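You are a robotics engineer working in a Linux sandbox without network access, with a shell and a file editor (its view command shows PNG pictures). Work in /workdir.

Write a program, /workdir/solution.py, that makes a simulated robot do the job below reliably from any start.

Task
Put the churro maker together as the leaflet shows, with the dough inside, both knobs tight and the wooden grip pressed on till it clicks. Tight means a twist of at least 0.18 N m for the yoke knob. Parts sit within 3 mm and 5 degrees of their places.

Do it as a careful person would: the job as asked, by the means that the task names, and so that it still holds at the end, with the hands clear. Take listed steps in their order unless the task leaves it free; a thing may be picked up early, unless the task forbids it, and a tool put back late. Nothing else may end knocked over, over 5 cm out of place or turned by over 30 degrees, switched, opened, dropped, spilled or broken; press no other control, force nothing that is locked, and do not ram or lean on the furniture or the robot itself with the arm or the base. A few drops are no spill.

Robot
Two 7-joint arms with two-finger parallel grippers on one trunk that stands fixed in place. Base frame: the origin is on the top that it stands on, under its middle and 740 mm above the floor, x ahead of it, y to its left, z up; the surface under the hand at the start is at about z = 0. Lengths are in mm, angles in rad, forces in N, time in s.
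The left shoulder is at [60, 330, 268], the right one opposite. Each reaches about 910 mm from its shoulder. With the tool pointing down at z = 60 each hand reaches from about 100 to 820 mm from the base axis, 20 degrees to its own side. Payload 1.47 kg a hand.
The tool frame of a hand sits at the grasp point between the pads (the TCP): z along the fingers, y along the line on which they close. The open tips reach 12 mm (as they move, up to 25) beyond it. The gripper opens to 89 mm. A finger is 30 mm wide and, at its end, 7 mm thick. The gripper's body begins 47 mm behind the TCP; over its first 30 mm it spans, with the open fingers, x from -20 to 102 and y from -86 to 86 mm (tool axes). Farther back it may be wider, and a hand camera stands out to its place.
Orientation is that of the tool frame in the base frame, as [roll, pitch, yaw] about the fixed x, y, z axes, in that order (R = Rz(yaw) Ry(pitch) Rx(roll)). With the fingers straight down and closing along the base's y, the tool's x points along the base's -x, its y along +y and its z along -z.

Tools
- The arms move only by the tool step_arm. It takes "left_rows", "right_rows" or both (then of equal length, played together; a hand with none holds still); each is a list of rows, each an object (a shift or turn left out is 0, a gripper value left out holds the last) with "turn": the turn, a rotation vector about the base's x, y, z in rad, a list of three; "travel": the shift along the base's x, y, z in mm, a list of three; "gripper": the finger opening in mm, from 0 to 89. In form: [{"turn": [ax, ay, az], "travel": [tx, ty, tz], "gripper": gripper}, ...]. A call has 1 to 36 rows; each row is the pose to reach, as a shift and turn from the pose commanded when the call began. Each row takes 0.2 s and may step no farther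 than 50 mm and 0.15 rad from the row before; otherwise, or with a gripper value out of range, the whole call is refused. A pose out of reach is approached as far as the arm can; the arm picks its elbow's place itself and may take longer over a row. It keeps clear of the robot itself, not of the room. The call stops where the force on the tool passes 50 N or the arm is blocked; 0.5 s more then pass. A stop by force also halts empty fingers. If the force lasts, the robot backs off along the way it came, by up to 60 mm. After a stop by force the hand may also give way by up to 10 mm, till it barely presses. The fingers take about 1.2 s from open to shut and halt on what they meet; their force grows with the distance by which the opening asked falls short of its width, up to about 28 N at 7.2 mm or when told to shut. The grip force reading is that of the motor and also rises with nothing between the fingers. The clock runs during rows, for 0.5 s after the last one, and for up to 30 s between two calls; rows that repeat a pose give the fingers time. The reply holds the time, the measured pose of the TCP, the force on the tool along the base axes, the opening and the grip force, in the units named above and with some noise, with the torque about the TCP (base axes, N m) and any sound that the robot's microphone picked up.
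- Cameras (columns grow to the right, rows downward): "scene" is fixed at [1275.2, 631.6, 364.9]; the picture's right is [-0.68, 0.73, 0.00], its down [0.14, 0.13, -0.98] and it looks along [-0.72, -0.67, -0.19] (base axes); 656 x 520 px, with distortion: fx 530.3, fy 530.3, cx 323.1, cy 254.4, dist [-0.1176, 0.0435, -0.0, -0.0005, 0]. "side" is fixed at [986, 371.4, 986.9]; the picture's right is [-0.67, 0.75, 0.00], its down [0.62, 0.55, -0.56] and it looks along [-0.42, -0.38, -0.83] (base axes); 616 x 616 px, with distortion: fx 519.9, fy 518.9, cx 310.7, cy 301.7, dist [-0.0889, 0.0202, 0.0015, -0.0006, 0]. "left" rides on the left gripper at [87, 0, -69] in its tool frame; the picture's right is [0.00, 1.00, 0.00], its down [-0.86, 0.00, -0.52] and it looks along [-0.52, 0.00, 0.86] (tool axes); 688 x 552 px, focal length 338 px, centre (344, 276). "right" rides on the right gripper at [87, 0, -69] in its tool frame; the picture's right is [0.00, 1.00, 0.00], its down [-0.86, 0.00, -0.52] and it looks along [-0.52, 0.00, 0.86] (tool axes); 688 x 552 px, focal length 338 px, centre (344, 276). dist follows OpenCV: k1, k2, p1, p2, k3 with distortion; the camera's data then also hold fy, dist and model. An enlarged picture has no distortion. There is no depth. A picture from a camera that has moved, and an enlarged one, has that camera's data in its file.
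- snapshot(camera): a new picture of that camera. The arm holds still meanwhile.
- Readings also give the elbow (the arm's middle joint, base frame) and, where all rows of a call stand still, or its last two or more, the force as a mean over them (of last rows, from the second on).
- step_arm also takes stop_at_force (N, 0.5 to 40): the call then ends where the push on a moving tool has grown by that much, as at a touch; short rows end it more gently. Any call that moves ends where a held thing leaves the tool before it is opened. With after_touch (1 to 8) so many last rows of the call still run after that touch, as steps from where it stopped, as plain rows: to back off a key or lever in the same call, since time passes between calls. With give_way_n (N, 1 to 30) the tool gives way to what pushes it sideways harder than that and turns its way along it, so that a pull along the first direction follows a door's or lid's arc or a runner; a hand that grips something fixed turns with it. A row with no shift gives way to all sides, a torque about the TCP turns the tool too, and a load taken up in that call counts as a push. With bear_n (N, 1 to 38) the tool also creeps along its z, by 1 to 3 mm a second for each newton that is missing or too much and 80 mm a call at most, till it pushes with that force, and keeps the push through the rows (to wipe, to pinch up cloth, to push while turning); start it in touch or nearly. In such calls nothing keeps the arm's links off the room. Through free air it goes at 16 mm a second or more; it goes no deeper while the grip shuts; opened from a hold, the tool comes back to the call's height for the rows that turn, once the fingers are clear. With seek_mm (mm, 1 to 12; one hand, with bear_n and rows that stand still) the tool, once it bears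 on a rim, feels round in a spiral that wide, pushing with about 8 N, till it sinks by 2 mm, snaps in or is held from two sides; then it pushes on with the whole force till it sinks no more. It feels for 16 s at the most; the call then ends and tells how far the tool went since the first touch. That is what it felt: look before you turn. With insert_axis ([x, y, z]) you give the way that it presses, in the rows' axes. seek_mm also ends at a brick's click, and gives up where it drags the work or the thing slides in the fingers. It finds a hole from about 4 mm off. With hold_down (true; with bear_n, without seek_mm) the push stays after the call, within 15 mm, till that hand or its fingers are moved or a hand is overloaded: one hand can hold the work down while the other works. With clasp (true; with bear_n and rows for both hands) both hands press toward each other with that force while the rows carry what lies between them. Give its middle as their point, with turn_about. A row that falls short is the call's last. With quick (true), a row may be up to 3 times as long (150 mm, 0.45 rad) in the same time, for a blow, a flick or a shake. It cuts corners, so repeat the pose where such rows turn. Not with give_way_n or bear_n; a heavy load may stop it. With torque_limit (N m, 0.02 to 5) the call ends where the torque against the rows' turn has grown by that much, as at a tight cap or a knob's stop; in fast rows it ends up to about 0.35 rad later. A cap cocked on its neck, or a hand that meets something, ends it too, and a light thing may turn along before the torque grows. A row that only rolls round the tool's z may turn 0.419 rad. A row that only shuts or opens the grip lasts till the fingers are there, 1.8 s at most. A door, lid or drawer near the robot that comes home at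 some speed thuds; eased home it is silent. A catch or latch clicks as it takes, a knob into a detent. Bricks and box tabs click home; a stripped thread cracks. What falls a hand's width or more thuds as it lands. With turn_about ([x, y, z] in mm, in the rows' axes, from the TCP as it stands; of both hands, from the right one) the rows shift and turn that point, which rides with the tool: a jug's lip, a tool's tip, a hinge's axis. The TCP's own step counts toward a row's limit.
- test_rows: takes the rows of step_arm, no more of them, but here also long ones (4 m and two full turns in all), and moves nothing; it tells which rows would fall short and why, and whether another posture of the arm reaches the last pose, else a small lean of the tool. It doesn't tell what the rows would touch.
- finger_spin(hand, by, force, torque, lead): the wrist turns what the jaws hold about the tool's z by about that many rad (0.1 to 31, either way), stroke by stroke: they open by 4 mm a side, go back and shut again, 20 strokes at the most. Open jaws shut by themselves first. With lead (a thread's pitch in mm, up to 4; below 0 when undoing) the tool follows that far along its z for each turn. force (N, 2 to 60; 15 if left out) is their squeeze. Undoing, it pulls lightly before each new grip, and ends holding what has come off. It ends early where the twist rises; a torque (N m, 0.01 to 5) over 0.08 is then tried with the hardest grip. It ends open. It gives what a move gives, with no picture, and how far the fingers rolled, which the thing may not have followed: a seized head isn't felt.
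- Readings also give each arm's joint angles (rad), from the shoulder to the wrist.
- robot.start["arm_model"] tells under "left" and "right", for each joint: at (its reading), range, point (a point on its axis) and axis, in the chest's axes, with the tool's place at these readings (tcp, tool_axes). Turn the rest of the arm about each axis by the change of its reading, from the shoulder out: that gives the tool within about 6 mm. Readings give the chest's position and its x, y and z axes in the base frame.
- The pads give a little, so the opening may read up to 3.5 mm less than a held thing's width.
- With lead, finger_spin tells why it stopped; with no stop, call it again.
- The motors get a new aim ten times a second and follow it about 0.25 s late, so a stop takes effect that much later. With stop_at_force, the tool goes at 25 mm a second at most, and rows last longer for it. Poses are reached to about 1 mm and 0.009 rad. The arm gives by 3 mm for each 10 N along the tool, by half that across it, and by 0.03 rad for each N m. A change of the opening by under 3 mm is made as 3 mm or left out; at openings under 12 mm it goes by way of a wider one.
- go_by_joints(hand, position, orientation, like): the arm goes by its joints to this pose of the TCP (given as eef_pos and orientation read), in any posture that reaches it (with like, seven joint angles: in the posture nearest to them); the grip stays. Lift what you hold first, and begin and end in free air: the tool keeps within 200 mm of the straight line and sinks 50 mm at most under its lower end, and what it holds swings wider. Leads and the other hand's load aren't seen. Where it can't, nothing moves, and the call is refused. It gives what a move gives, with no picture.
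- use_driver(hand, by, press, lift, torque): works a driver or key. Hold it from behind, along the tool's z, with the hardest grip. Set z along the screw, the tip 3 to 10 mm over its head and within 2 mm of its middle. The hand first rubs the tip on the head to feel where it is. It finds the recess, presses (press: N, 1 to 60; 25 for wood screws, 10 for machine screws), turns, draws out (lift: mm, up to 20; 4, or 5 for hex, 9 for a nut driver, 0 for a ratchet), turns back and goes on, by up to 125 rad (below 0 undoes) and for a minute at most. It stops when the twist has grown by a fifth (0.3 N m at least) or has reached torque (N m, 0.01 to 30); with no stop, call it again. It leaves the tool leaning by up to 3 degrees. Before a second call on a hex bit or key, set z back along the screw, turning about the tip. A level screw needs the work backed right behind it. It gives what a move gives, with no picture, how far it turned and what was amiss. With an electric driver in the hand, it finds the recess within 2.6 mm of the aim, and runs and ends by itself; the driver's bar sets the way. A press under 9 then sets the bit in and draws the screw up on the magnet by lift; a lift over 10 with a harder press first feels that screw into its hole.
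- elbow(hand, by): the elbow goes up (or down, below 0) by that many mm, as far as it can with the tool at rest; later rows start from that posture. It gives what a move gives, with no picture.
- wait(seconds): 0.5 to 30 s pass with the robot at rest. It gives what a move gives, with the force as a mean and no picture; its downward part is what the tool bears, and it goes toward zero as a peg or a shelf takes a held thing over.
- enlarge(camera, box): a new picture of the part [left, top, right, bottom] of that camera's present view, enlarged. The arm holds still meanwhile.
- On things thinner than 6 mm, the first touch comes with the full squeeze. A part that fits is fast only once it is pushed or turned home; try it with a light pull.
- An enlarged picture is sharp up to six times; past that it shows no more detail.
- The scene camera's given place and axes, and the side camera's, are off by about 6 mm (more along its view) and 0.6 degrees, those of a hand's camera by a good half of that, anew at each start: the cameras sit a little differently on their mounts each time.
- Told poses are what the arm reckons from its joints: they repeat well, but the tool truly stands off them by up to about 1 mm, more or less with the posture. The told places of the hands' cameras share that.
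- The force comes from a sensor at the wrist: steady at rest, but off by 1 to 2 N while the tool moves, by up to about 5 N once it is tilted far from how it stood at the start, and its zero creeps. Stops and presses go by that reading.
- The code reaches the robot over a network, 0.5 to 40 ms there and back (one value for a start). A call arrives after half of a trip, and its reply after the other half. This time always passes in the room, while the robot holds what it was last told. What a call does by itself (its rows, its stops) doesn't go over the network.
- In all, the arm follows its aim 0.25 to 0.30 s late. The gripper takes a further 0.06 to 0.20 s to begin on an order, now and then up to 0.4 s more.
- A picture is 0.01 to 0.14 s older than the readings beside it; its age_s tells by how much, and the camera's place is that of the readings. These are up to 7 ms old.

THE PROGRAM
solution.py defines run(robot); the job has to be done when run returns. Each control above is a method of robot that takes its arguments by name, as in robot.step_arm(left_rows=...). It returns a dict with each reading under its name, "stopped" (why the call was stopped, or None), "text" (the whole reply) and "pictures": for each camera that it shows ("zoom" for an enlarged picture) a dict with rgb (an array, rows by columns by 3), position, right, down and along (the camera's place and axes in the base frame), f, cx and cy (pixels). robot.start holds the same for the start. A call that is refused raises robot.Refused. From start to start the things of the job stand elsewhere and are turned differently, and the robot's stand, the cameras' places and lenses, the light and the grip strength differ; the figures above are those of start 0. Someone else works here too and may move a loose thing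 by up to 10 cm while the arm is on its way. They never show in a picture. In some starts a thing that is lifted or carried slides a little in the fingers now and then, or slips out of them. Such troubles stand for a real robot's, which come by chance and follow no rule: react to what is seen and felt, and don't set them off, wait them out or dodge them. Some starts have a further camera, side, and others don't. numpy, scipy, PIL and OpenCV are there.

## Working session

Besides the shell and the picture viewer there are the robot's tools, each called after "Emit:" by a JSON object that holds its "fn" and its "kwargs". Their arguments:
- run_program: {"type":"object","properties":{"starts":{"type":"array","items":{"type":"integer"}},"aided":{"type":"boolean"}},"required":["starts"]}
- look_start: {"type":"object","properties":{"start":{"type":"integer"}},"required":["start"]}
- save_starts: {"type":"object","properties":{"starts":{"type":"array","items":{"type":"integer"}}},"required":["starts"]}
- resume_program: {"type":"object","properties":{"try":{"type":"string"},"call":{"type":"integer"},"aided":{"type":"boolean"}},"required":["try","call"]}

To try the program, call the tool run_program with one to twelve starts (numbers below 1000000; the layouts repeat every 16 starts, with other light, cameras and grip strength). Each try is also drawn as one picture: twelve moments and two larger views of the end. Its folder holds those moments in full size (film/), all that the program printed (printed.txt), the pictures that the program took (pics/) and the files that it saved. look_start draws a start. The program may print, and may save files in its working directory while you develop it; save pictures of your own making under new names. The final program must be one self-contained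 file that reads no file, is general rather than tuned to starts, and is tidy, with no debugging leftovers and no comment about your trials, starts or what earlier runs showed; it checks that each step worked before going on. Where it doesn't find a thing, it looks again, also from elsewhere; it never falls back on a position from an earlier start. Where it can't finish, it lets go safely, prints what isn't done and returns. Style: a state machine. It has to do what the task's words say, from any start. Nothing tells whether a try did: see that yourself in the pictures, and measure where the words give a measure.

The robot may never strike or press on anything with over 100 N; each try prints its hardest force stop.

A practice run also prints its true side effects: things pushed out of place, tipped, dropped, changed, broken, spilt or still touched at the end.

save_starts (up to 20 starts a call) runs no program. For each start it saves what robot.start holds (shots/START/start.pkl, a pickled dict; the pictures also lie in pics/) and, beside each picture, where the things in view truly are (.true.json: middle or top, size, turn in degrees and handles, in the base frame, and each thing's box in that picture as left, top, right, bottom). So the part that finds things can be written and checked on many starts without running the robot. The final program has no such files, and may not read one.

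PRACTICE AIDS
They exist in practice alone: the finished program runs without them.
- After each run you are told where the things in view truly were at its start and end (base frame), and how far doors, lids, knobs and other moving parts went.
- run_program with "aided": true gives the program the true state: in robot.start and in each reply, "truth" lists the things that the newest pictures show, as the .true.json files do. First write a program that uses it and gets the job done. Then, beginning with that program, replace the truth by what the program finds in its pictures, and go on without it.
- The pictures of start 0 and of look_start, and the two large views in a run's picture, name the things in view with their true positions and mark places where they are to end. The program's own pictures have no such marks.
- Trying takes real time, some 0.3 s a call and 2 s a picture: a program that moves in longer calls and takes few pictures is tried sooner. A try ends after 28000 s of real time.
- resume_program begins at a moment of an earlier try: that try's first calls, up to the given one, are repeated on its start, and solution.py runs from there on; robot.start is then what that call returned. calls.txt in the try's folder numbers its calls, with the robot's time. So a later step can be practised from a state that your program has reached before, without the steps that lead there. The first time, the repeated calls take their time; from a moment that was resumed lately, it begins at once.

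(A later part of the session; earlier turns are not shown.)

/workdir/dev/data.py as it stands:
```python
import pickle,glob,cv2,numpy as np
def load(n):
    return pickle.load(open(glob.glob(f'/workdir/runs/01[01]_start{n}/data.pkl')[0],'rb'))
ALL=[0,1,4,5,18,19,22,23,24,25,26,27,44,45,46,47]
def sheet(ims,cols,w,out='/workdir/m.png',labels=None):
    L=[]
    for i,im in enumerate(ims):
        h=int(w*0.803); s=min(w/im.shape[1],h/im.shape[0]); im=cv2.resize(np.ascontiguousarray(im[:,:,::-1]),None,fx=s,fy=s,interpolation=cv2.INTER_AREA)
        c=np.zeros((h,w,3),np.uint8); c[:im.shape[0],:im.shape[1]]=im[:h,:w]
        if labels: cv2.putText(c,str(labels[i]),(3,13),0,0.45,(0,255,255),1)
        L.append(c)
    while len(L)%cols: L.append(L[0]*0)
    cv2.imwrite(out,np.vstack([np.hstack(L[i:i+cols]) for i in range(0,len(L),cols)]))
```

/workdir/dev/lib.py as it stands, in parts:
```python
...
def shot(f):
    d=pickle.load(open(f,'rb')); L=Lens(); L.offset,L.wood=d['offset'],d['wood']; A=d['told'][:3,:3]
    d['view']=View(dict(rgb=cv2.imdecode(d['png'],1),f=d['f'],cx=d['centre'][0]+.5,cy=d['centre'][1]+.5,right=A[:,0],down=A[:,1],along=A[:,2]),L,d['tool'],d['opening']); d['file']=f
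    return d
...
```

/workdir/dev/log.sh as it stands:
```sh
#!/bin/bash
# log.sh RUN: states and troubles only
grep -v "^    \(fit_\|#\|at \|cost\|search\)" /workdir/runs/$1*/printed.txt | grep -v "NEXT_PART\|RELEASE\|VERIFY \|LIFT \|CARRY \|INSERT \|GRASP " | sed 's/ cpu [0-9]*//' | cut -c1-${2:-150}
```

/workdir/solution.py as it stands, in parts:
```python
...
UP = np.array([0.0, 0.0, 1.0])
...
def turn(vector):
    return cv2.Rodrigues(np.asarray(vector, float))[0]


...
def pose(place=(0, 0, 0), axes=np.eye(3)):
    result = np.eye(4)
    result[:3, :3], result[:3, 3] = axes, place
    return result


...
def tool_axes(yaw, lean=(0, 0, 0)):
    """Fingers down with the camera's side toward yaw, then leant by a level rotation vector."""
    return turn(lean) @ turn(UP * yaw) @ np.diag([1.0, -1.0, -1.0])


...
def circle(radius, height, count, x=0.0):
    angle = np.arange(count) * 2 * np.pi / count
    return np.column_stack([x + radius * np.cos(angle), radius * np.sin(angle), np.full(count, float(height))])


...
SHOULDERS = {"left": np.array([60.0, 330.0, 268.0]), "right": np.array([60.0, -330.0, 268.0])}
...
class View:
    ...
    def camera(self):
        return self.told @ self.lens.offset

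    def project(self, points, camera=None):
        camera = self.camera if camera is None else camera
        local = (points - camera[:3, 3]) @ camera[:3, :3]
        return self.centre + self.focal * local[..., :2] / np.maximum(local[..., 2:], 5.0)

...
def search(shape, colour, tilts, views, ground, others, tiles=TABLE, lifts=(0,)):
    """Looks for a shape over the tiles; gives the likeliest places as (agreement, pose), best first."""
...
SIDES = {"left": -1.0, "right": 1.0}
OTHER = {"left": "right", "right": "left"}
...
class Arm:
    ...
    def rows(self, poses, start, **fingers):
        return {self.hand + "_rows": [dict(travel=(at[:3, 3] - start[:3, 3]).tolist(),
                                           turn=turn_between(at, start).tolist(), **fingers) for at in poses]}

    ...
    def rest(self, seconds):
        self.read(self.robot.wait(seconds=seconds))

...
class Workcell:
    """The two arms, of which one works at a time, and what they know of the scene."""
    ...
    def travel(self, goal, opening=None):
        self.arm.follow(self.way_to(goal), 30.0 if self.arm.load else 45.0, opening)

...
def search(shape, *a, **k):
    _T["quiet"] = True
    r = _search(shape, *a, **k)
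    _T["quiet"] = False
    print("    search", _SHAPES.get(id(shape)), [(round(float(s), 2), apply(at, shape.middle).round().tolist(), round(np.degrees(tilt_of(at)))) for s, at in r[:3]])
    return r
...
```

Emit:
{"fn": "run_program", "kwargs": {"starts": [49,53,48,62], "aided": true}}

```text
start 49: the program ran to its end; ended at 1520 s after 764 calls; force stops 0; side effects: none; picture: runs/020_start49/film.png
truly, at the start (base frame, mm): star nozzle middle [732.0, -145.0, 34.0], turned 162.0 degrees; dough barrel middle [695.0, -4.0, 55.0], turned 70.0 degrees; roll of dough middle [577.0, 55.0, 41.0], turned 27.0 degrees; plunger middle [323.0, -221.0, 49.0], turned -14.0 degrees; yoke bar middle [310.0, 50.0, 30.0], turned -180.0 degrees; yoke knob middle [376.0, -2.0, 23.0], turned -137.0 degrees; yoke knob middle [90.0, -70.0, 13.0], turned -82.0 degrees; plunger grip middle [180.0, -135.0, 29.0], turned 1.0 degrees; churro maker frame middle [510.0, -55.0, 98.0], turned -180.0 degrees; churro work board middle [510.0, -25.0, 19.0], turned -180.0 degrees
truly, at the end (base frame, mm): star nozzle middle [511.0, -54.0, 68.0], turned -177.0 degrees; dough barrel middle [511.0, -54.0, 115.0], turned 77.0 degrees; roll of dough middle [511.0, -56.0, 101.0], turned 18.0 degrees; plunger middle [510.0, -54.0, 175.0], turned -91.0 degrees; yoke bar middle [509.0, -55.0, 163.0], turned -180.0 degrees; yoke knob middle [454.0, -55.0, 180.0], turned 46.0 degrees; yoke knob middle [166.0, 33.0, 25.0], turned -21.0 degrees; plunger grip middle [180.0, -135.0, 29.0], turned 1.0 degrees
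.9 54. ] tilt 90.0 yaw 95 | true err [ 0.1 -0.2  0.1] tilt 90
    #728 step_arm p [165.0, 29.4, 41.3] F [1.0, -0.3, -0.3] T [0.01, 0.13, 0.0] w 44.8 sq 0.1 []
    cost 214 hold [15.4  0.  16.2] tilt 89.6 yaw -180 w 26.6 sq 28.3 F [ 1.1 -0.3 -0.3]
[1471.6 #729 cpu 494] LIFT knob right
[1472.9 #730 cpu 494] SET_DOWN knob right
    fit_105 knob 0.86 [170.   44.3  55.7] tilt 89.7 yaw 54 | in tool [15.4 -0.1 16.2] tilt 89.6 yaw 180 | true err [-0.6 -0.6 -0.2] tilt 90
    fit_106 knob 0.88 [170.   44.5  55.8] tilt 87.8 yaw 67 | in tool [15.6 -0.1 16.2] tilt 88.5 yaw -0 | true err [-0.6 -0.3  0.2] tilt 90
    fit_107 knob 0.86 [170.   43.3  56.4] tilt 89.9 yaw 178 | in tool [15.4  0.1 16.1] tilt 89.6 yaw 180 | true err [ 0.4 -0.5 -0.6] tilt 90
    fit_108 knob 0.88 [170.1  43.5  56.4] tilt 88.2 yaw 76 | in tool [15.6  0.1 16.1] tilt 88.5 yaw -0 | true err [ 0.5 -0.3 -0.3] tilt 90
    #736 step_arm p [164.8, 28.7, 42.4] F [0.8, -0.3, -0.7] T [0.02, 0.1, 0.0] w 26.6 sq 27.4 []
[1481.9 #738 cpu 495] NEXT_PART knob right
[1481.9 #738 cpu 495] LOCATE knob right
    search knob [(0.68, [166.0, 34.0, 26.0], 90), (0.68, [166.0, 33.0, 25.0], 90), (0.53, [164.0, 27.0, 26.0], 90)]
    at [169.7  43.5  26.2] tilt 90.0 yaw -52  | true err [ 0.5 -0.5  1.2] tilt 90
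[1488.1 #746 cpu 500] GRASP knob right
    fit_109 knob 0.81 [170.1  43.8  26.2] tilt 90.0 yaw -100 | in tool [15.4 -0.1 53.6] tilt 90.0 yaw -90 | true err [ 0.7 -0.1  1.2] tilt 90
    #751 step_arm p [165.1, 29.7, 38.6] F [0.7, -0.4, -0.3] T [0.03, 0.1, 0.0] w 44.8 sq 0.0 []
    cost 211 hold [14.9  0.  12.4] tilt 90.0 yaw 0 w 26.6 sq 27.8 F [ 0.9 -0.5 -0.2]
[1501.7 #752 cpu 500] LIFT knob right
[1503.0 #753 cpu 500] SET_DOWN knob right
    fit_110 knob 0.86 [170.2  44.1  56.2] tilt 90.0 yaw 161 | in tool [14.9  0.2 12.8] tilt 90.0 yaw -0 | true err [-0.1  0.1  0.2] tilt 90
    fit_111 knob 0.87 [170.   43.5  55.5] tilt 88.0 yaw 74 | in tool [14.4  0.2 13.5] tilt 88.0 yaw 0 | true err [-0.3 -0.4 -0.2] tilt 90
    fit_112 knob 0.86 [169.9  43.6  56.4] tilt 89.7 yaw 34 | in tool [14.9  0.2 12.6] tilt 90.0 yaw -0 | true err [0.3 0.7 0.4] tilt 90
    fit_113 knob 0.88 [169.7  43.   55.6] tilt 87.6 yaw 65 | in tool [14.3  0.3 13.4] tilt 87.9 yaw 0 | true err [0.1 0.2 0. ] tilt 90
    #759 step_arm p [164.8, 29.6, 38.6] F [0.7, -0.3, -0.5] T [0.01, 0.09, -0.01] w 26.6 sq 27.5 []
[1512.0 #761 cpu 501] NEXT_PART knob right
[1512.0 #761 cpu 501] GIVE_UP knob right
[1515.2 #763 cpu 501] FINISH knob right
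Not done: knob, grip

start 53: the program ran to its end; ended at 996 s after 423 calls; force stops 0; side effects: none; picture: runs/020_start53/film.png
truly, at the start (base frame, mm): star nozzle middle [693.0, -148.0, 32.0], turned 87.0 degrees; dough barrel middle [814.0, -22.0, 55.0], turned 14.0 degrees; roll of dough middle [702.0, 63.0, 41.0], turned -146.0 degrees; plunger middle [306.0, -148.0, 57.0], turned 132.0 degrees; yoke bar middle [310.0, 50.0, 30.0], turned -180.0 degrees; yoke knob middle [180.0, -180.0, 23.0], turned -28.0 degrees; yoke knob middle [236.0, -211.0, 13.0], turned 2.0 degrees; plunger grip middle [121.0, -72.0, 29.0], turned 100.0 degrees; churro maker frame middle [510.0, -55.0, 98.0], turned -180.0 degrees; churro work board middle [510.0, -25.0, 19.0], turned -180.0 degrees
truly, at the end (base frame, mm): star nozzle middle [511.0, -54.0, 68.0], turned -74.0 degrees; dough barrel middle [511.0, -54.0, 115.0], turned 25.0 degrees; roll of dough middle [512.0, -51.0, 101.0], turned -161.0 degrees; plunger middle [510.0, -54.0, 175.0], turned -150.0 degrees; yoke bar middle [510.0, -55.0, 163.0], turned 180.0 degrees; yoke knob middle [566.0, -55.0, 180.0], turned -11.0 degrees; yoke knob middle [454.0, -55.0, 180.0], turned -71.0 degrees; plunger grip middle [510.0, -54.0, 223.0], turned 125.0 degrees
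7] NEXT_PART knob left
[ 923.7 #380 cpu 167] LOCATE grip left
    search grip [(0.88, [121.0, -72.0, 28.0], 0), (0.54, [120.0, -73.0, 32.0], 20), (0.53, [120.0, -73.0, 32.0], 20)]
    at [120.5 -71.9  12. ] tilt 0.0 yaw -2  | true err [-0.5  0.1 -0.5] tilt 0
[ 933.4 #388 cpu 171] GRASP grip left
    fit_116 grip 0.88 [120.7 -71.6  12. ] tilt 0.0 yaw -3 | in tool [ 0.  -0.6 71.9] tilt 0.1 yaw -93 | true err [-0.3  0.4 -0.5] tilt 0
    #393 step_arm p [120.8, -71.3, 46.8] F [0.4, 0.2, -0.1] T [-0.02, 0.05, 0.01] w 61.9 sq 0.1 []
    cost 6 hold [ 0.2  0.  34.9] tilt 0.0 yaw 0 w 45.5 sq 27.1 F [0.1 0.2 0.1]
[ 944.9 #394 cpu 172] LIFT grip left
[ 946.5 #395 cpu 172] CARRY grip left
[ 951.7 #397 cpu 172] INSERT grip left
    fit_117 grip 0.81 [508.8 -55.  238.7] tilt 0.3 yaw -70 | in tool [ 0.2 -0.2 34.7] tilt 0.0 yaw -0 | true err [-0.1  0.  -0.8] tilt 0
    fit_118 grip 0.81 [509.  -55.3 238.8] tilt 1.0 yaw -70 | in tool [ 0.6 -0.3 34.6] tilt 1.0 yaw -0 | true err [ 0.  -0.  -0.7] tilt 0
    fit_119 plunger 0.75 [510.4 -54.2 130. ] tilt 0.0 yaw -0 | in tool [ -0.   -2.6 143.4] tilt 0.3 yaw -70 | true err [-0.6 -0.2  0. ] tilt 0
    #401 step_arm p [510.2, -53.7, 240.7] F [0.3, 0.0, 1.7] T [0.0, 0.07, 0.01] w 45.5 sq 27.5 []
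[ 956.8 #401 cpu 172] HOLD_ROD grip left
    #407 step_arm p [508.1, -63.8, 187.0] F [-0.2, 0.5, 0.0] T [0.01, 0.01, -0.09] w 28.1 sq 0.1 []
[ 970.8 #408 cpu 172] PRESS grip left
    #409 step_arm p [510.3, -53.9, 241.3] F [-0.1, 0.3, 3.2] T [0.01, 0.07, 0.01] w 45.5 sq 26.5 []
    #410 step_arm p [510.5, -54.2, 240.9] F [-0.6, 0.8, 5.5] T [0.03, 0.1, 0.01] w 45.5 sq 26.7 []
    #411 step_arm p [510.4, -54.2, 241.4] F [-1.2, 1.4, 6.7] T [0.04, 0.12, 0.01] w 45.5 sq 27.8 []
    #412 step_arm p [510.4, -54.3, 240.5] F [-1.9, 2.4, 8.7] T [0.06, 0.11, 0.01] w 45.5 sq 27.3 []
    #413 step_arm p [510.3, -54.3, 240.8] F [-2.2, 2.6, 9.7] T [0.05, 0.19, 0.01] w 45.2 sq 27.5 ['heard: snap']
    #414 step_arm p [510.3, -54.4, 240.8] F [-2.1, 2.4, 9.5] T [0.05, 0.19, 0.01] w 45.2 sq 27.3 []
[ 976.2 #414 cpu 172] RELEASE grip left
[ 991.3 #421 cpu 172] VERIFY grip left
    fit_120 grip 0.86 [509.9 -54.6 207. ] tilt 0.0 yaw -0 | in tool [ 0.6  0.6 64. ] tilt 0.5 yaw -70 | true err [-0.1 -0.6  0.5] tilt 0
    fit_121 grip 0.89 [510.1 -54.9 206.6] tilt 1.2 yaw -0 | in tool [ 0.9  0.4 64.4] tilt 0.8 yaw -70 | true err [-0.1 -0.6  0.1] tilt 0
[ 991.3 #422 cpu 173] NEXT_PART grip left
[ 991.3 #422 cpu 173] FINISH grip left
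The churro maker is put together.

start 48: the program ran to its end; ended at 562 s after 381 calls; force stops 0; side effects: none; picture: runs/020_start48/film.png
truly, at the start (base frame, mm): star nozzle middle [643.0, -154.0, 34.0], turned 99.0 degrees; dough barrel middle [864.0, -12.0, 55.0], turned 70.0 degrees; roll of dough middle [634.0, 111.0, 41.0], turned 166.0 degrees; plunger middle [307.0, -160.0, 57.0], turned 77.0 degrees; yoke bar middle [310.0, 50.0, 30.0], turned -180.0 degrees; yoke knob middle [161.0, -135.0, 23.0], turned -35.0 degrees; yoke knob middle [263.0, -11.0, 23.0], turned -102.0 degrees; plunger grip middle [132.0, 9.0, 29.0], turned 175.0 degrees; churro maker frame middle [510.0, -55.0, 98.0], turned -180.0 degrees; churro work board middle [510.0, -25.0, 19.0], turned -180.0 degrees; leaflet middle [771.0, -320.0, 133.0], turned -178.0 degrees
truly, at the end (base frame, mm): star nozzle middle [511.0, -54.0, 68.0], turned 104.0 degrees; dough barrel middle [510.0, -54.0, 115.0], turned 74.0 degrees; roll of dough middle [509.0, -54.0, 101.0], turned -150.0 degrees; plunger middle [510.0, -54.0, 175.0], turned 99.0 degrees; yoke bar middle [510.0, -55.0, 163.0], turned -180.0 degrees; yoke knob middle [161.0, -135.0, 23.0], turned -34.0 degrees; yoke knob middle [263.0, -11.0, 23.0], turned -102.0 degrees; plunger grip middle [132.0, 9.0, 29.0], turned 175.0 degrees; churro maker frame middle [510.0, -55.0, 98.0], turned -180.0 degrees
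9, 10 (row 2: the arm would meet the other arm; short by 29.0 mm and 0.0 rad; another posture of the arm re
    test: left hand would fall short: row 2, 3, 4, 5, 6, 7, 8, 9, 10, 11, 12, 13, 14, 15, 16, 17, 18 (row 2: the arm would meet the other arm; short by 17.0 mm and 0.0 ra
    test: left hand would fall short: row 2, 3, 4, 5, 6, 7, 8, 9, 10, 11, 12 (row 2: the arm would meet the other arm; short by 16.0 mm and 0.0 rad; another posture of th
    test: left hand would fall short: row 2, 3, 4, 5, 6, 7, 8, 9, 10, 11 (row 2: the arm would meet the other arm; short by 30.0 mm and 0.0 rad; another posture of the ar
    test: left hand would fall short: row 2, 3, 4, 5, 6, 7, 8, 9, 10, 11, 12, 13 (row 2: the arm would meet the other arm; short by 17.0 mm and 0.0 rad; another posture o
    test: left hand would fall short: row 2, 3, 4, 5, 6, 7, 8, 9, 10 (row 2: the arm would meet the other arm; short by 29.0 mm and 0.0 rad; another posture of the arm re
    test: left hand would fall short: row 2, 3, 4, 5, 6, 7, 8, 9, 10, 11 (row 2: the arm would meet the other arm; short by 30.0 mm and 0.0 rad; another posture of the ar
SET_DOWN: there is no room to set the knob down
[ 492.1 #315 cpu 170] RECOVER knob left
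    #317 step_arm p [160.9, -134.9, 44.5] F [0.1, 0.7, 0.2] T [-0.08, 0.03, -0.01] w 28.1 sq 24.2 ['stopped in row 33 (left hand): the force on the tool changed by as much as was asked; the commanded pose now l']
RECOVER: the arm fell short of its goal
[ 510.7 #322 cpu 171] RECOVER knob left
RECOVER: the arm fell short of its goal
[ 515.3 #327 cpu 171] RECOVER knob left
RECOVER: the arm fell short of its goal
[ 519.9 #332 cpu 171] RECOVER knob left
RECOVER: the arm fell short of its goal
[ 524.5 #337 cpu 171] RECOVER knob left
RECOVER: the arm fell short of its goal
[ 528.9 #342 cpu 171] RECOVER knob left
RECOVER: the arm fell short of its goal
[ 533.5 #347 cpu 171] RECOVER knob left
RECOVER: the arm fell short of its goal
[ 537.7 #352 cpu 171] RECOVER knob left
RECOVER: the arm fell short of its goal
[ 542.0 #357 cpu 171] RECOVER knob left
RECOVER: the arm fell short of its goal
[ 546.2 #362 cpu 171] RECOVER knob left
RECOVER: the arm fell short of its goal
[ 550.4 #367 cpu 171] RECOVER knob left
RECOVER: the arm fell short of its goal
[ 554.6 #372 cpu 171] RECOVER knob left
RECOVER: the arm fell short of its goal
[ 558.8 #377 cpu 171] GIVE_UP knob left
[ 560.5 #379 cpu 171] FINISH knob left
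FINISH: the arm fell short of its goal
Not done: knob, knob, grip

start 62: the program ran to its end; ended at 574 s after 284 calls; force stops 0; side effects: none; picture: runs/020_start62/film.png
truly, at the start (base frame, mm): star nozzle middle [624.0, -151.0, 34.0], turned -161.0 degrees; dough barrel middle [764.0, -41.0, 55.0], turned 85.0 degrees; roll of dough middle [397.0, 52.0, 41.0], turned -94.0 degrees; plunger middle [293.0, -156.0, 57.0], turned 15.0 degrees; yoke bar middle [260.0, 50.0, 30.0], turned -180.0 degrees; yoke knob middle [171.0, -15.0, 23.0], turned 161.0 degrees; yoke knob middle [89.0, -20.0, 23.0], turned -125.0 degrees; plunger grip middle [131.0, -92.0, 29.0], turned -80.0 degrees; churro maker frame middle [460.0, -55.0, 98.0], turned -180.0 degrees; leaflet middle [630.0, -333.0, 133.0], turned 177.0 degrees; churro work board middle [460.0, -25.0, 19.0], turned -180.0 degrees
truly, at the end (base frame, mm): star nozzle middle [460.0, -55.0, 68.0], turned 174.0 degrees; dough barrel middle [590.0, 53.0, 55.0], turned 133.0 degrees; roll of dough middle [397.0, 52.0, 41.0], turned -94.0 degrees; plunger middle [293.0, -156.0, 57.0], turned 15.0 degrees; yoke bar middle [260.0, 50.0, 30.0], turned -180.0 degrees; yoke knob middle [171.0, -15.0, 23.0], turned 161.0 degrees; yoke knob middle [89.0, -20.0, 23.0], turned -125.0 degrees; plunger grip middle [131.0, -92.0, 29.0], turned -80.0 degrees
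   search barrel [(0.33, [747.0, -296.0, 47.0], 17), (0.33, [746.0, -296.0, 47.0], 17), (0.32, [746.0, -296.0, 48.0], 17)]
    search barrel [(0.6, [590.0, -258.0, 25.0], 90), (0.54, [736.0, -214.0, 25.0], 90), (0.54, [736.0, -214.0, 25.0], 90)]
    search barrel [(0.41, [552.0, -263.0, 25.0], 90), (0.41, [552.0, -263.0, 25.0], 90), (0.39, [550.0, -263.0, 25.0], 88)]
    search barrel [(0.74, [533.0, -262.0, 25.0], 90), (0.74, [533.0, -262.0, 25.0], 90), (0.7, [533.0, -262.0, 25.0], 89)]
    search barrel [(0.28, [745.0, -214.0, 25.0], 90), (0.28, [748.0, -214.0, 25.0], 90), (0.27, [749.0, -214.0, 24.0], 89)]
    search barrel [(0.63, [590.0, -253.0, 25.0], 90), (0.6, [589.0, -253.0, 25.0], 90), (0.58, [589.0, -253.0, 25.0], 91)]
    search barrel [(0.4, [675.0, -255.0, 25.0], 90), (0.4, [675.0, -255.0, 25.0], 90), (0.37, [675.0, -255.0, 25.0], 90)]
    search barrel [(0.73, [540.0, -257.0, 42.0], 0), (0.64, [590.0, -259.0, 25.0], 90), (0.61, [589.0, -259.0, 26.0], 88)]
    search barrel [(0.55, [537.0, -257.0, 25.0], 90), (0.55, [537.0, -257.0, 25.0], 90), (0.54, [534.0, -257.0, 26.0], 91)]
    search barrel [(0.73, [607.0, -277.0, 25.0], 90), (0.72, [607.0, -277.0, 25.0], 90), (0.68, [606.0, -276.0, 25.0], 91)]
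    search barrel [(0.31, [503.0, -97.0, 49.0], 90), (0.28, [504.0, -98.0, 49.0], 90), (0.28, [503.0, -98.0, 46.0], 90)]
    search barrel [(0.63, [406.0, -74.0, 49.0], 90), (0.59, [404.0, -75.0, 50.0], 87), (0.54, [423.0, -92.0, 49.0], 90)]
LOCATE: the barrel is not where it seemed to be
[ 508.9 #255 cpu 230] RECOVER barrel left
[ 528.0 #260 cpu 230] NEXT_PART barrel left
[ 528.0 #260 cpu 230] LOCATE barrel left
    search barrel [(0.42, [408.0, -68.0, 53.0], 83), (0.4, [415.0, -86.0, 44.0], 93), (0.38, [413.0, -86.0, 49.0], 90)]
    at [406.9 -25.8  47.5] tilt 83.1 yaw -79  | true err [-182.2 -120.6   -2.5] tilt 180
[ 537.6 #268 cpu 235] GRASP barrel left
GRASP: there is no way to take the barrel
[ 537.6 #268 cpu 235] RECOVER barrel left
[ 553.1 #273 cpu 235] NEXT_PART barrel left
[ 553.1 #273 cpu 235] LOCATE barrel left
    search barrel [(0.46, [417.0, -90.0, 49.0], 90), (0.46, [417.0, -90.0, 49.0], 90), (0.44, [415.0, -90.0, 50.0], 94)]
    at [459.1 -89.8  49.2] tilt 90.0 yaw -54  | true err [-173.  -142.8   -5.8] tilt 180
[ 562.5 #281 cpu 239] GRASP barrel left
GRASP: there is no way to take the barrel
[ 562.5 #281 cpu 240] GIVE_UP barrel left
[ 568.2 #283 cpu 240] FINISH barrel left
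Not done: barrel, dough, plunger, yoke, knob, knob, grip
```

```bash
cd /workdir/dev; echo 49; ./log.sh 020_start49 | uniq -f2 | head -60; echo 53; ./log.sh 020_start53 | grep -v LOCATE; echo 48; ./log.sh 020_start48 190 | head -32
```

```text
49
[   0.0 #0] SURVEY nozzle left
    frame [510.1 -54.8  12. ] tilt 0.0 yaw -180 [('nozzle', [731.0, -146.0, 34.0]), ('barrel', [626.0, -344.0, 42.0]), ('dough', [577.0, 55.0, 41.0]),
[  42.4 #16] LOCATE nozzle right
[ 109.5 #40] LOCATE barrel right
LOCATE: the barrel is not where it seemed to be
[ 200.2 #88] RECOVER barrel right
[ 214.9 #92] LOCATE barrel right
[ 351.0 #151] SET_DOWN barrel right
[ 363.2 #159] LOCATE barrel right
[ 398.9 #183] LOCATE dough right
[ 437.7 #208] LOCATE plunger right
[ 462.5 #223] SET_DOWN plunger right
[ 474.5 #231] LOCATE plunger right
    INJECTED drop at [483.7, -64.7, 292.5]
CARRY: INJECTED drop
[ 500.6 #248] RECOVER plunger right
[ 509.0 #252] LOCATE plunger right
    test: right hand would fall short: row 18, 19, 20, 21, 22, 23, 24, 25 (row 18: joint 7 at its end (1 is at the shoulder); short by 2.0 mm and 1.23
[ 558.3 #284] LOCATE yoke right
    INJECTED drop at [475.5, -27.0, 281.3]
CARRY: INJECTED drop
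[ 577.7 #301] RECOVER yoke right
[ 586.3 #305] LOCATE yoke right
[ 642.9 #335] LOCATE knob right
[ 686.0 #358] SET_DOWN knob left
[ 700.7 #367] LOCATE knob left
[ 731.4 #388] TIGHTEN knob left
[ 893.7 #394] LOCATE knob left
LOCATE: the knob is not to be seen
[1045.4 #444] RECOVER knob right
[1065.9 #448] LOCATE knob right
[1135.2 #471] SET_DOWN knob right
[1146.1 #479] LOCATE knob right
    test: left hand would fall short: row 15, 16, 17, 18, 19 (row 15: the arm would meet the other arm; short by 307.0 mm and 0.0 rad; another posture
    test: left hand would fall short: row 14, 15, 16, 17, 18, 19, 20 (row 14: the arm would meet the other arm; short by 4.0 mm and 0.087 rad; another
    test: left hand would fall short: row 15, 16, 17, 18, 19 (row 15: the arm would meet the other arm; short by 308.0 mm and 0.0 rad; another posture
    test: left hand would fall short: row 14, 15, 16, 17, 18, 19, 20, 21 (row 14: the arm would meet the other arm; short by 4.0 mm and 0.105 rad; ano
    test: left hand would fall short: row 15, 16, 17, 18, 19 (row 15: the arm would meet the other arm; short by 307.0 mm and 0.0 rad; another posture
    test: left hand would fall short: row 14, 15, 16, 17, 18, 19, 20, 21, 22 (row 14: the arm would meet the other arm; short by 4.0 mm and 0.105 rad;
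    test: left hand would fall short: row 14, 15, 16, 17, 18, 19, 20 (row 14: the arm would meet the other arm; short by 4.0 mm and 0.087 rad; another
    test: left hand would fall short: row 15, 16, 17, 18, 19 (row 15: the arm would meet the other arm; short by 308.0 mm and 0.0 rad; another posture
    test: left hand would fall short: row 14, 15, 16, 17, 18, 19, 20, 21 (row 14: the arm would meet the other arm; short by 4.0 mm and 0.105 rad; ano
    test: left hand would fall short: row 12, 13, 14, 15, 16, 17, 18, 19 (row 12: the arm would meet the other arm; short by 4.0 mm and 0.314 rad; ano
    test: left hand would fall short: row 14, 15, 16, 17, 18, 19, 20, 21, 22 (row 14: the arm would meet the other arm; short by 4.0 mm and 0.105 rad;
    test: left hand would fall short: row 11, 12, 13, 14, 15, 16, 17, 18, 19 (row 11: the arm would meet the other arm; short by 2.0 mm and 0.175 rad;
GRASP: there is no way to take the knob
[1160.8 #501] RECOVER knob left
[1176.6 #506] LOCATE knob left
[1206.0 #523] SET_DOWN knob right
[1216.6 #531] LOCATE knob right
[1236.8 #546] SET_DOWN knob right
[1245.8 #554] LOCATE knob right
[1265.5 #569] SET_DOWN knob right
[1274.6 #577] LOCATE knob right
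[1295.2 #592] SET_DOWN knob right
[1304.3 #600] LOCATE knob right
[1324.7 #615] SET_DOWN knob right
[1333.7 #623] LOCATE knob right
[1354.0 #638] SET_DOWN knob right
[1363.1 #646] LOCATE knob right
53
[   0.0 #0] SURVEY nozzle left
    frame [509.6 -54.4  12. ] tilt 0.0 yaw 0 [('nozzle', [693.0, -147.0, 33.0]), ('barrel', [813.0, -21.0, 54.0]), ('dough', [702.0, 64.0, 41.0]), ('p
[  94.4 #31] SET_DOWN nozzle right
[ 169.2 #78] SET_DOWN barrel right
CARRY: stopped in row 12 (left hand): the held thing left the tool; the commanded pose is now the measured one
[ 300.8 #160] RECOVER plunger left
[ 341.2 #185] SET_DOWN plunger left
    test: left hand would fall short: row 6, 7, 8, 9, 10, 11, 12, 13, 14 (row 6: the arm would meet the other arm; short by 0.0 mm and 0.262 rad; anot
    test: left hand would fall short: row 8, 9, 10, 11, 12, 13, 14, 15, 16, 17, 18, 19 (row 8: the arm would meet the other arm; short by 6.0 mm and 0
    test: left hand would fall short: row 8, 9, 10, 11, 12, 13, 14, 15, 16, 17, 18, 19 (row 8: the arm would meet the other arm; short by 6.0 mm and 0
[ 462.7 #266] TIGHTEN knob left
VERIFY: the knob is not seen in its place
[ 651.5 #295] SET_DOWN knob left
[ 689.6 #320] SET_DOWN knob right
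[ 728.2 #345] SET_DOWN knob left
[ 769.7 #374] TIGHTEN knob left
[ 956.8 #401] HOLD_ROD grip left
[ 970.8 #408] PRESS grip left
[ 991.3 #422] FINISH grip left
The churro maker is put together.
48
[   0.0 #0] SURVEY nozzle left
    frame [508.7 -53.9  12. ] tilt 0.0 yaw 0 [('nozzle', [642.0, -159.0, 35.0]), ('barrel', [863.0, -10.0, 54.0]), ('dough', [631.0, 114.0, 41.0]), ('plunger', [305.0, -161.0, 57.0]), ('yoke
[  42.6 #16] LOCATE nozzle right
[ 110.4 #40] LOCATE barrel right
[ 133.6 #55] SET_DOWN barrel right
[ 147.5 #63] LOCATE barrel right
[ 182.7 #87] LOCATE dough right
    INJECTED drop at [608.2, 65.3, 201.1]
CARRY: INJECTED drop
[ 229.9 #113] RECOVER dough left
[ 238.6 #117] LOCATE dough left
[ 286.2 #140] SET_DOWN dough left
[ 299.8 #148] LOCATE dough left
[ 339.3 #173] LOCATE plunger left
[ 375.1 #197] LOCATE yoke left
    INJECTED drop at [469.1, -38.6, 281.2]
CARRY: INJECTED drop
[ 396.2 #214] RECOVER yoke left
[ 405.1 #218] LOCATE yoke left
[ 453.9 #248] LOCATE knob left
    test: left hand would fall short: row 10, 11, 12, 13, 14, 15, 16, 17, 18, 19, 20 (row 10: the arm would meet the other arm; short by 2.0 mm and 0.105 rad; another pos
    test: left hand would fall short: row 10, 11, 12, 13, 14, 15, 16, 17, 18, 19, 20 (row 10: the arm would meet the other arm; short by 4.0 mm and 0.175 rad; another pos
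    test: left hand would fall short: row 10, 11, 12, 13, 14, 15 (row 10: the arm would meet the other arm; short by 2.0 mm and 0.087 rad; another posture of the arm reac
    test: left hand would fall short: row 10, 11, 12, 13, 14, 15, 16, 17, 18, 19, 20, 21 (row 10: the arm would meet the other arm; short by 5.0 mm and 0.175 rad; another
    test: left hand would fall short: row 10, 11, 12, 13, 14, 16 (row 10: the arm would meet the other arm; short by 3.0 mm and 0.087 rad; another posture of the arm reac
    test: left hand would fall short: row 10, 11, 12, 13, 14, 15, 16, 17, 18, 19, 20, 21, 22 (row 10: the arm would meet the other arm; short by 2.0 mm and 0.14 rad; anot
    test: left hand would fall short: row 11, 12, 13, 14, 16 (row 11: the arm would meet the other arm; short by 4.0 mm and 0.087 rad; another posture of the arm reaches 
    test: left hand would fall short: row 10, 11, 12, 13, 14, 15, 16, 17, 18, 19, 20, 21, 22 (row 10: the arm would meet the other arm; short by 3.0 mm and 0.192 rad; ano
    test: left hand would fall short: row 11, 12, 15 (row 11: the arm would meet the other arm; short by 3.0 mm and 0.07 rad; another posture of the arm reaches the last 
    test: left hand would fall short: row 10, 11, 12, 13, 14, 15, 16, 17, 18, 19, 20, 21, 22, 23 (row 10: the arm would meet the other arm; short by 3.0 mm and 0.192 rad;
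    test: left hand would fall short: row 2, 3, 4, 5, 6, 7, 8, 9, 10, 11, 12, 13, 14, 15, 16, 17, 18, 19, 20, 21, 22, 23, 24, 25, 26, 27, 28, 29, 30, 31, 32 (row 2: the a
    test: left hand would fall short: row 2, 3, 4, 5, 6, 7, 8, 9, 10, 11, 12, 13, 14, 15, 16, 17, 18, 19, 20, 21, 22, 23, 24, 25, 26, 27, 28, 29, 30, 31, 32 (row 2: the a
```

```bash
cd /workdir/dev; grep -v "^    \(fit_\|#\)" ../runs/020_start62/printed.txt | sed -n '12,60p' | cut -c1-170
```

```text
    frame [460.1 -54.9  12. ] tilt 0.0 yaw -0 [('nozzle', [624.0, -151.0, 34.0]), ('barrel', [764.0, -40.0, 54.0]), ('dough', [398.0, 52.0, 41.0]), ('plunger', [292.0, -1
[  42.7 #16 cpu 77] NEXT_PART nozzle right
[  42.7 #16 cpu 77] LOCATE nozzle right
    search nozzle [(0.86, [624.0, -151.0, 34.0], 0), (0.5, [622.0, -154.0, 35.0], 20), (0.5, [622.0, -154.0, 35.0], 20)]
    at [ 624.1 -150.9   12. ] tilt 0.0 yaw -3  | true err [ 0.1  0.1 -0.2] tilt 0
[  81.1 #24 cpu 83] GRASP nozzle right
    cost 1 hold [ 0.1  0.  47.5] tilt 0.1 yaw 0 w 57.6 sq 27.3 F [-0.2 -0.1  0.1]
[  95.7 #30 cpu 83] LIFT nozzle right
[  97.0 #31 cpu 83] CARRY nozzle right
[ 101.6 #33 cpu 84] INSERT nozzle right
[ 107.8 #37 cpu 84] RELEASE nozzle right
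[ 111.2 #39 cpu 84] VERIFY nozzle right
[ 111.2 #40 cpu 84] NEXT_PART nozzle right
[ 111.2 #40 cpu 84] LOCATE barrel right
    search barrel [(0.86, [765.0, -40.0, 54.0], 0), (0.42, [764.0, -29.0, 59.0], 17), (0.41, [754.0, -40.0, 59.0], 17)]
    at [764.6 -40.4  11.7] tilt 0.0 yaw 1  | true err [ 0.6  0.6 -1.1] tilt 0
[ 119.2 #48 cpu 87] GRASP barrel right
    cost 88 hold [-24.3   0.   60.2] tilt 24.0 yaw 0 w 50.0 sq 27.5 F [-0.5  0.4 -0.4]
[ 132.9 #54 cpu 88] LIFT barrel right
[ 134.2 #55 cpu 88] SET_DOWN barrel right
SET_DOWN: the arm fell short of its goal
[ 140.8 #59 cpu 89] RECOVER barrel right
[ 144.4 #61 cpu 89] SET_DOWN barrel right
[ 154.7 #69 cpu 90] NEXT_PART barrel right
[ 154.7 #69 cpu 90] LOCATE barrel right
    search barrel [(0.86, [488.0, 90.0, 54.0], 0), (0.44, [495.0, 81.0, 59.0], 17), (0.42, [484.0, 81.0, 59.0], 17)]
    at [487.9  90.3  11.7] tilt 0.0 yaw 1  | true err [-0.1  0.3 -1.2] tilt 0
[ 162.0 #77 cpu 96] GRASP barrel right
    cost 7 hold [ 0.3  0.  72.8] tilt 0.0 yaw 0 w 49.6 sq 27.7 F [-0.2  0.2  0. ]
[ 176.2 #83 cpu 97] LIFT barrel right
[ 177.5 #84 cpu 97] CARRY barrel right
    INJECTED drop at [461.8, -49.6, 262.6]
CARRY: INJECTED drop
[ 180.2 #86 cpu 97] RECOVER barrel right
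[ 188.5 #90 cpu 97] NEXT_PART barrel right
[ 188.5 #90 cpu 97] LOCATE barrel right
    search barrel [(0.57, [464.0, -245.0, 25.0], 90), (0.56, [464.0, -245.0, 25.0], 90), (0.54, [464.0, -245.0, 25.0], 90)]
    search barrel [(0.33, [441.0, -270.0, 25.0], 90), (0.33, [441.0, -270.0, 25.0], 90), (0.33, [460.0, -233.0, 25.0], 90)]
    search barrel [(0.59, [460.0, -98.0, 49.0], 90), (0.53, [461.0, -98.0, 49.0], 93), (0.51, [441.0, -269.0, 25.0], 90)]
    test: right hand would fall short: row 23, 24, 25, 26, 27, 28, 29, 30, 31 (row 23: joint 7 at its end (1 is at the shoulder); short by 1.0 mm and 0.89 rad; another po
    test: right hand would fall short: row 22 (row 22: joint 7 at its end (1 is at the shoulder); short by 4.0 mm and 0.052 rad; another posture of the arm reaches the la
    search barrel [(0.54, [438.0, -94.0, 42.0], 90), (0.54, [438.0, -94.0, 42.0], 90), (0.45, [436.0, -106.0, 49.0], 90)]
    at [395.4 -93.6  41.7] tilt 89.9 yaw -95  | true err [-152.4 -146.7  -13.4] tilt 180
[ 236.7 #114 cpu 126] GRASP barrel right
GRASP: there is no way to take the barrel
[ 236.7 #114 cpu 126] RECOVER barrel right
[ 247.7 #118 cpu 126] NEXT_PART barrel right
[ 247.7 #118 cpu 126] LOCATE barrel right
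    search barrel [(0.32, [432.0, -98.0, 49.0], 90), (0.32, [430.0, -98.0, 48.0], 95), (0.28, [428.0, -96.0, 49.0], 79)]
```

```bash
cd /workdir/dev; export OMP_NUM_THREADS=1; grep -A12 "INSERT dough" ../runs/020_start53/printed.txt | cut -c1-170; grep -B3 "VERIFY: " ../runs/020_start53/printed.txt | cut -c1-170; grep -A9 "#248 .*LOCATE knob" ../runs/020_start48/printed.txt | cut -c1-250|head -4; grep -v test: ../runs/020_start48/printed.txt | grep -A16 "#248 .*LOCATE knob" | cut -c1-150; python3 - <<'E'
import cv2,glob,numpy as np
F=sorted(glob.glob('/workdir/runs/020_start48/film/*.png')); print([f[-12:] for f in F])
im=np.hstack([cv2.imread(f) for f in F[-2:]]); cv2.imwrite('/workdir/m.png',im)
E
```

```text
[ 264.9 #136 cpu 117] INSERT dough left
    fit_024 dough 0.84 [509.1 -54.9 175.8] tilt 0.2 yaw -50 | in tool [-0.3  0.1 62.4] tilt 0.1 yaw 0 | true err [-0.8  0.1 -0.2] tilt 0
    fit_025 dough 0.92 [510.  -55.8 176.5] tilt 0.3 yaw -50 | in tool [ 1.   0.  61.7] tilt 0.2 yaw -0 | true err [-0.  -0.7  0.5] tilt 0
    fit_026 barrel 0.92 [510.5 -54.   72.3] tilt 0.0 yaw -0 | in tool [ -0.3  -1.9 165.9] tilt 0.2 yaw -50 | true err [-0.5  0.  -0.5] tilt 0
    #140 step_arm p [510.3, -53.6, 184.1] F [-0.1, 0.5, -0.8] T [-0.08, -0.02, 0.0] w 34.4 sq 4.1 []
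[ 271.9 #140 cpu 117] RELEASE dough left
[ 275.2 #142 cpu 117] VERIFY dough left
    fit_027 dough 0.85 [511.9 -51.2  72. ] tilt 0.0 yaw -0 | in tool [ -0.7  -2.  148.1] tilt 0.4 yaw -50 | true err [-1.1 -0.2  0. ] tilt 0
    fit_028 dough 0.86 [512.1 -51.   72. ] tilt 0.3 yaw -0 | in tool [ -0.7  -2.3 148.1] tilt 0.2 yaw -50 | true err [-1.  -0.1 -0. ] tilt 0
[ 275.2 #143 cpu 117] NEXT_PART dough left
[ 275.2 #143 cpu 117] LOCATE plunger left
    search plunger [(0.83, [306.0, -148.0, 57.0], 0), (0.4, [298.0, -157.0, 61.0], 19), (0.4, [298.0, -157.0, 61.0], 19)]
    at [ 305.6 -147.8   12. ] tilt 0.0 yaw 3  | true err [-0.4  0.2  0. ] tilt 0
[ 626.9 #271 cpu 147] VERIFY knob left
    fit_065 knob 0.65 [565.8 -54.9 169. ] tilt 0.0 yaw -0 | in tool [ 0.5 -0.3 63.7] tilt 0.9 yaw -33 | true err [-0.2  0.1 -0.5] tilt 0
    fit_066 knob 0.73 [568.1 -56.  172.2] tilt 0.5 yaw -0 | in tool [ 3.1 -0.5 60.6] tilt 0.8 yaw -33 | true err [ 2.  -1.   2.7] tilt 0
VERIFY: the knob is not seen in its place
[ 453.9 #248 cpu 152] LOCATE knob left
    search knob [(0.75, [160.0, -135.0, 22.0], 0), (0.64, [161.0, -135.0, 22.0], 2), (0.64, [161.0, -135.0, 22.0], 3)]
    search grip [(0.87, [132.0, 10.0, 28.0], 0), (0.59, [134.0, 13.0, 31.0], 62), (0.44, [130.0, 8.0, 32.0], 20)]
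    at [ 160.3 -135.1   12. ] tilt 0.0 yaw -23  | true err [-0.7 -0.1 -0.5] tilt 0
[ 453.9 #248 cpu 152] LOCATE knob left
    search knob [(0.75, [160.0, -135.0, 22.0], 0), (0.64, [161.0, -135.0, 22.0], 2), (0.64, [161.0, -135.0, 22.0], 3)]
    search grip [(0.87, [132.0, 10.0, 28.0], 0), (0.59, [134.0, 13.0, 31.0], 62), (0.44, [130.0, 8.0, 32.0], 20)]
    at [ 160.3 -135.1   12. ] tilt 0.0 yaw -23  | true err [-0.7 -0.1 -0.5] tilt 0
[ 462.4 #256 cpu 162] GRASP knob left
    fit_073 knob 0.71 [ 161.  -135.1   12. ] tilt 0.0 yaw -16 | in tool [-0.7 -0.3 60.6] tilt 0.1 yaw -124 | true err [ 0.  -0.1 -0.5] tilt 0
    #271 step_arm p [160.7, -135.2, 44.5] F [0.4, 0.3, -0.3] T [-0.06, 0.07, 0.02] w 45.1 sq 0.0 []
    cost 13 hold [-0.2 -0.  32.5] tilt 0.0 yaw 0 w 28.1 sq 23.7 F [ 0.5  0.4 -0.2]
[ 479.2 #272 cpu 163] LIFT knob left
[ 480.6 #273 cpu 163] CARRY knob left
CARRY: there is no way to put the knob in
[ 480.6 #285 cpu 163] RECOVER knob left
    #287 step_arm p [161.5, -135.1, 104.7] F [0.4, 0.3, -0.6] T [-0.06, 0.07, 0.01] w 28.1 sq 23.9 []
[ 484.6 #287 cpu 163] SET_DOWN knob left
    fit_074 knob 0.77 [ 161.6 -134.8   72.1] tilt 0.1 yaw -140 | in tool [-0.2  0.1 32.6] tilt 0.0 yaw -0 | true err [-0.4  0.1 -0.4] tilt 0
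    fit_075 knob 0.83 [ 160.9 -135.2   73.1] tilt 0.9 yaw -140 | in tool [ 0.5  0.2 31.6] tilt 0.9 yaw 0 | true err [-1.2 -0.3  0.6] tilt 0
SET_DOWN: there is no room to set the knob down
['lm/00_0s.png', 'm/01_34s.png', 'm/02_81s.png', '/03_107s.png', '/04_130s.png', '/05_168s.png', '/06_203s.png', '/07_260s.png', '/08_313s.png', '/09_392s.png', '/10_458s.png', '/11_562s.png']
```

View /workdir/m.png

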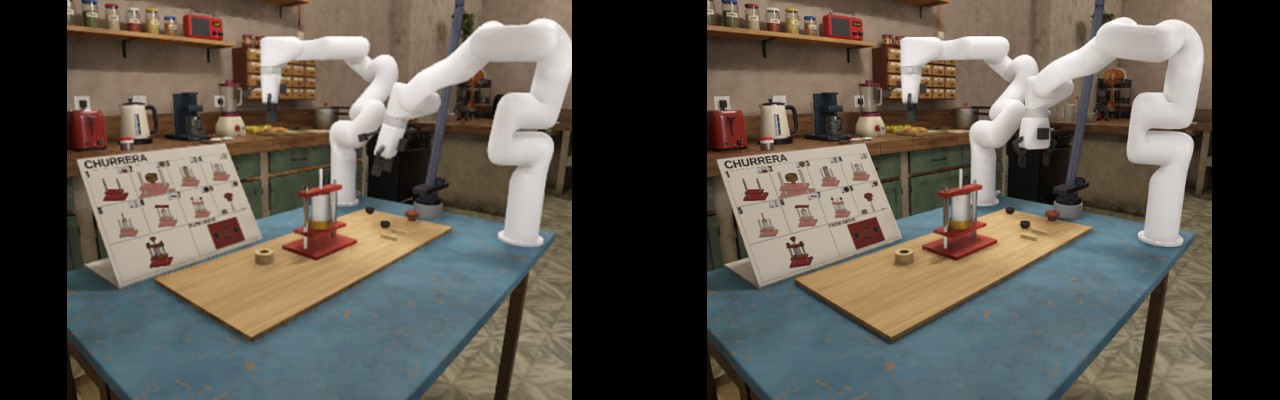

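```bash
cd /workdir/dev; export OMP_NUM_THREADS=1; cat > exp.py <<'E'

import re, pickle
def run(robot):
    np.set_printoptions(precision=0, suppress=True, linewidth=200)
    cell = Workcell(robot, []); out = []
    def go(hand, goal):
        cell.arm = cell.arms[hand]; cell.arm.rest(0.5); cell.travel(goal, 45); r = cell.arm.reply
        print(hand, r[hand + "_eef_pos"], "elbow", r[hand + "_elbow"], r[hand + "_joint angles"])
    for mover in ("left", "right"):
        other = OTHER[mover]; s = SIDES[other]
        go(mover, pose([330, 100 * s, 300], tool_axes(0)))
        for r, z, b in ((270, 330, 0.85), (450, 260, 0.8)):
            go(other, pose((SHOULDERS[other] + turn(UP * -s * b) @ [r, 0, 0]) * [1, 1, 0] + z * UP, tool_axes(-s * b)))
            for yaw in (-2.4, -1.6, 0, 1.2):
                go(mover, pose([300, 0, 200], tool_axes(yaw * s)))
                arm = cell.arm
                for zz in (45, 150, 260):
                    line = []
                    for aim in ((60, -330), (150, -400), (20, -200)):
                        a, e = pose([300, 0, zz], arm.aim[:3, :3]), pose([aim[0], aim[1] * s, zz], arm.aim[:3, :3])
                        P = [pose(a[:3, 3] + t * (e[:3, 3] - a[:3, 3]), a[:3, :3]) for t in np.linspace(0, 0.95, 36)]
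                        t = robot.test_rows(**arm.rows(P, arm.aim))["text"]
                        m = re.search(r"\(row (\d+): ([^;]*);", t)
                        if m:
                            p = P[int(m.group(1)) - 1]; out.append((mover, r, p, m.group(2), arm.reply[other + "_elbow"]))
                            line.append("%s d%.0f %s" % (p[:2, 3], np.linalg.norm(p[:2, 3] - SHOULDERS[other][:2]), m.group(2)[-12:]))
                        else: line.append("free")
                    print("   yaw", yaw, "z", zz, " | ".join(line))
        go(other, pose([330, -200 * s, 300], tool_axes(0)) if False else pose((SHOULDERS[other] + turn(UP * -s * 0.8) @ [400, 0, 0]) * [1, 1, 0] + 260 * UP, tool_axes(-s * 0.8)))
        if mover == "left": go("left", pose([350, 500, 300], tool_axes(0.5))); go("right", pose([330, -100, 300], tool_axes(0)))
    pickle.dump(out, open("lim.pkl", "wb"))
E
cat > x.py <<'E'
from lib import *
s=shot('/workdir/runs/018_start53/shot_0179.pkl'); v=s['view']; im=v.rgb.copy()
ims=[]
for f in ('018_start53/shot_0179','018_start53/shot_0175','018_start53/shot_0006'):
    v=shot('/workdir/runs/%s.pkl'%f)['view']; im=v.rgb.copy()
    for y in (-700,-900,-1100,-1300,700,900,1100):
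        P=np.array([[x,y,-740] for x in range(-600,1500,20)],float); ok=(P-v.camera[:3,3])@v.camera[:3,2]>50
        for u in v.project(P[ok]): 
            if abs(u).max()<2000: cv2.circle(im,(int(u[0]),int(u[1])),2,{700:(255,0,0),900:(255,255,0),1100:(0,255,255),1300:(255,0,255)}[abs(y)],-1)
    ims.append(im)
sheet(ims,3,600)
E
python3 x.py; cat p[1-7]_*.py exp.py > ../solution.py; python3 -m py_compile ../solution.py
```

```text
(no output)
```

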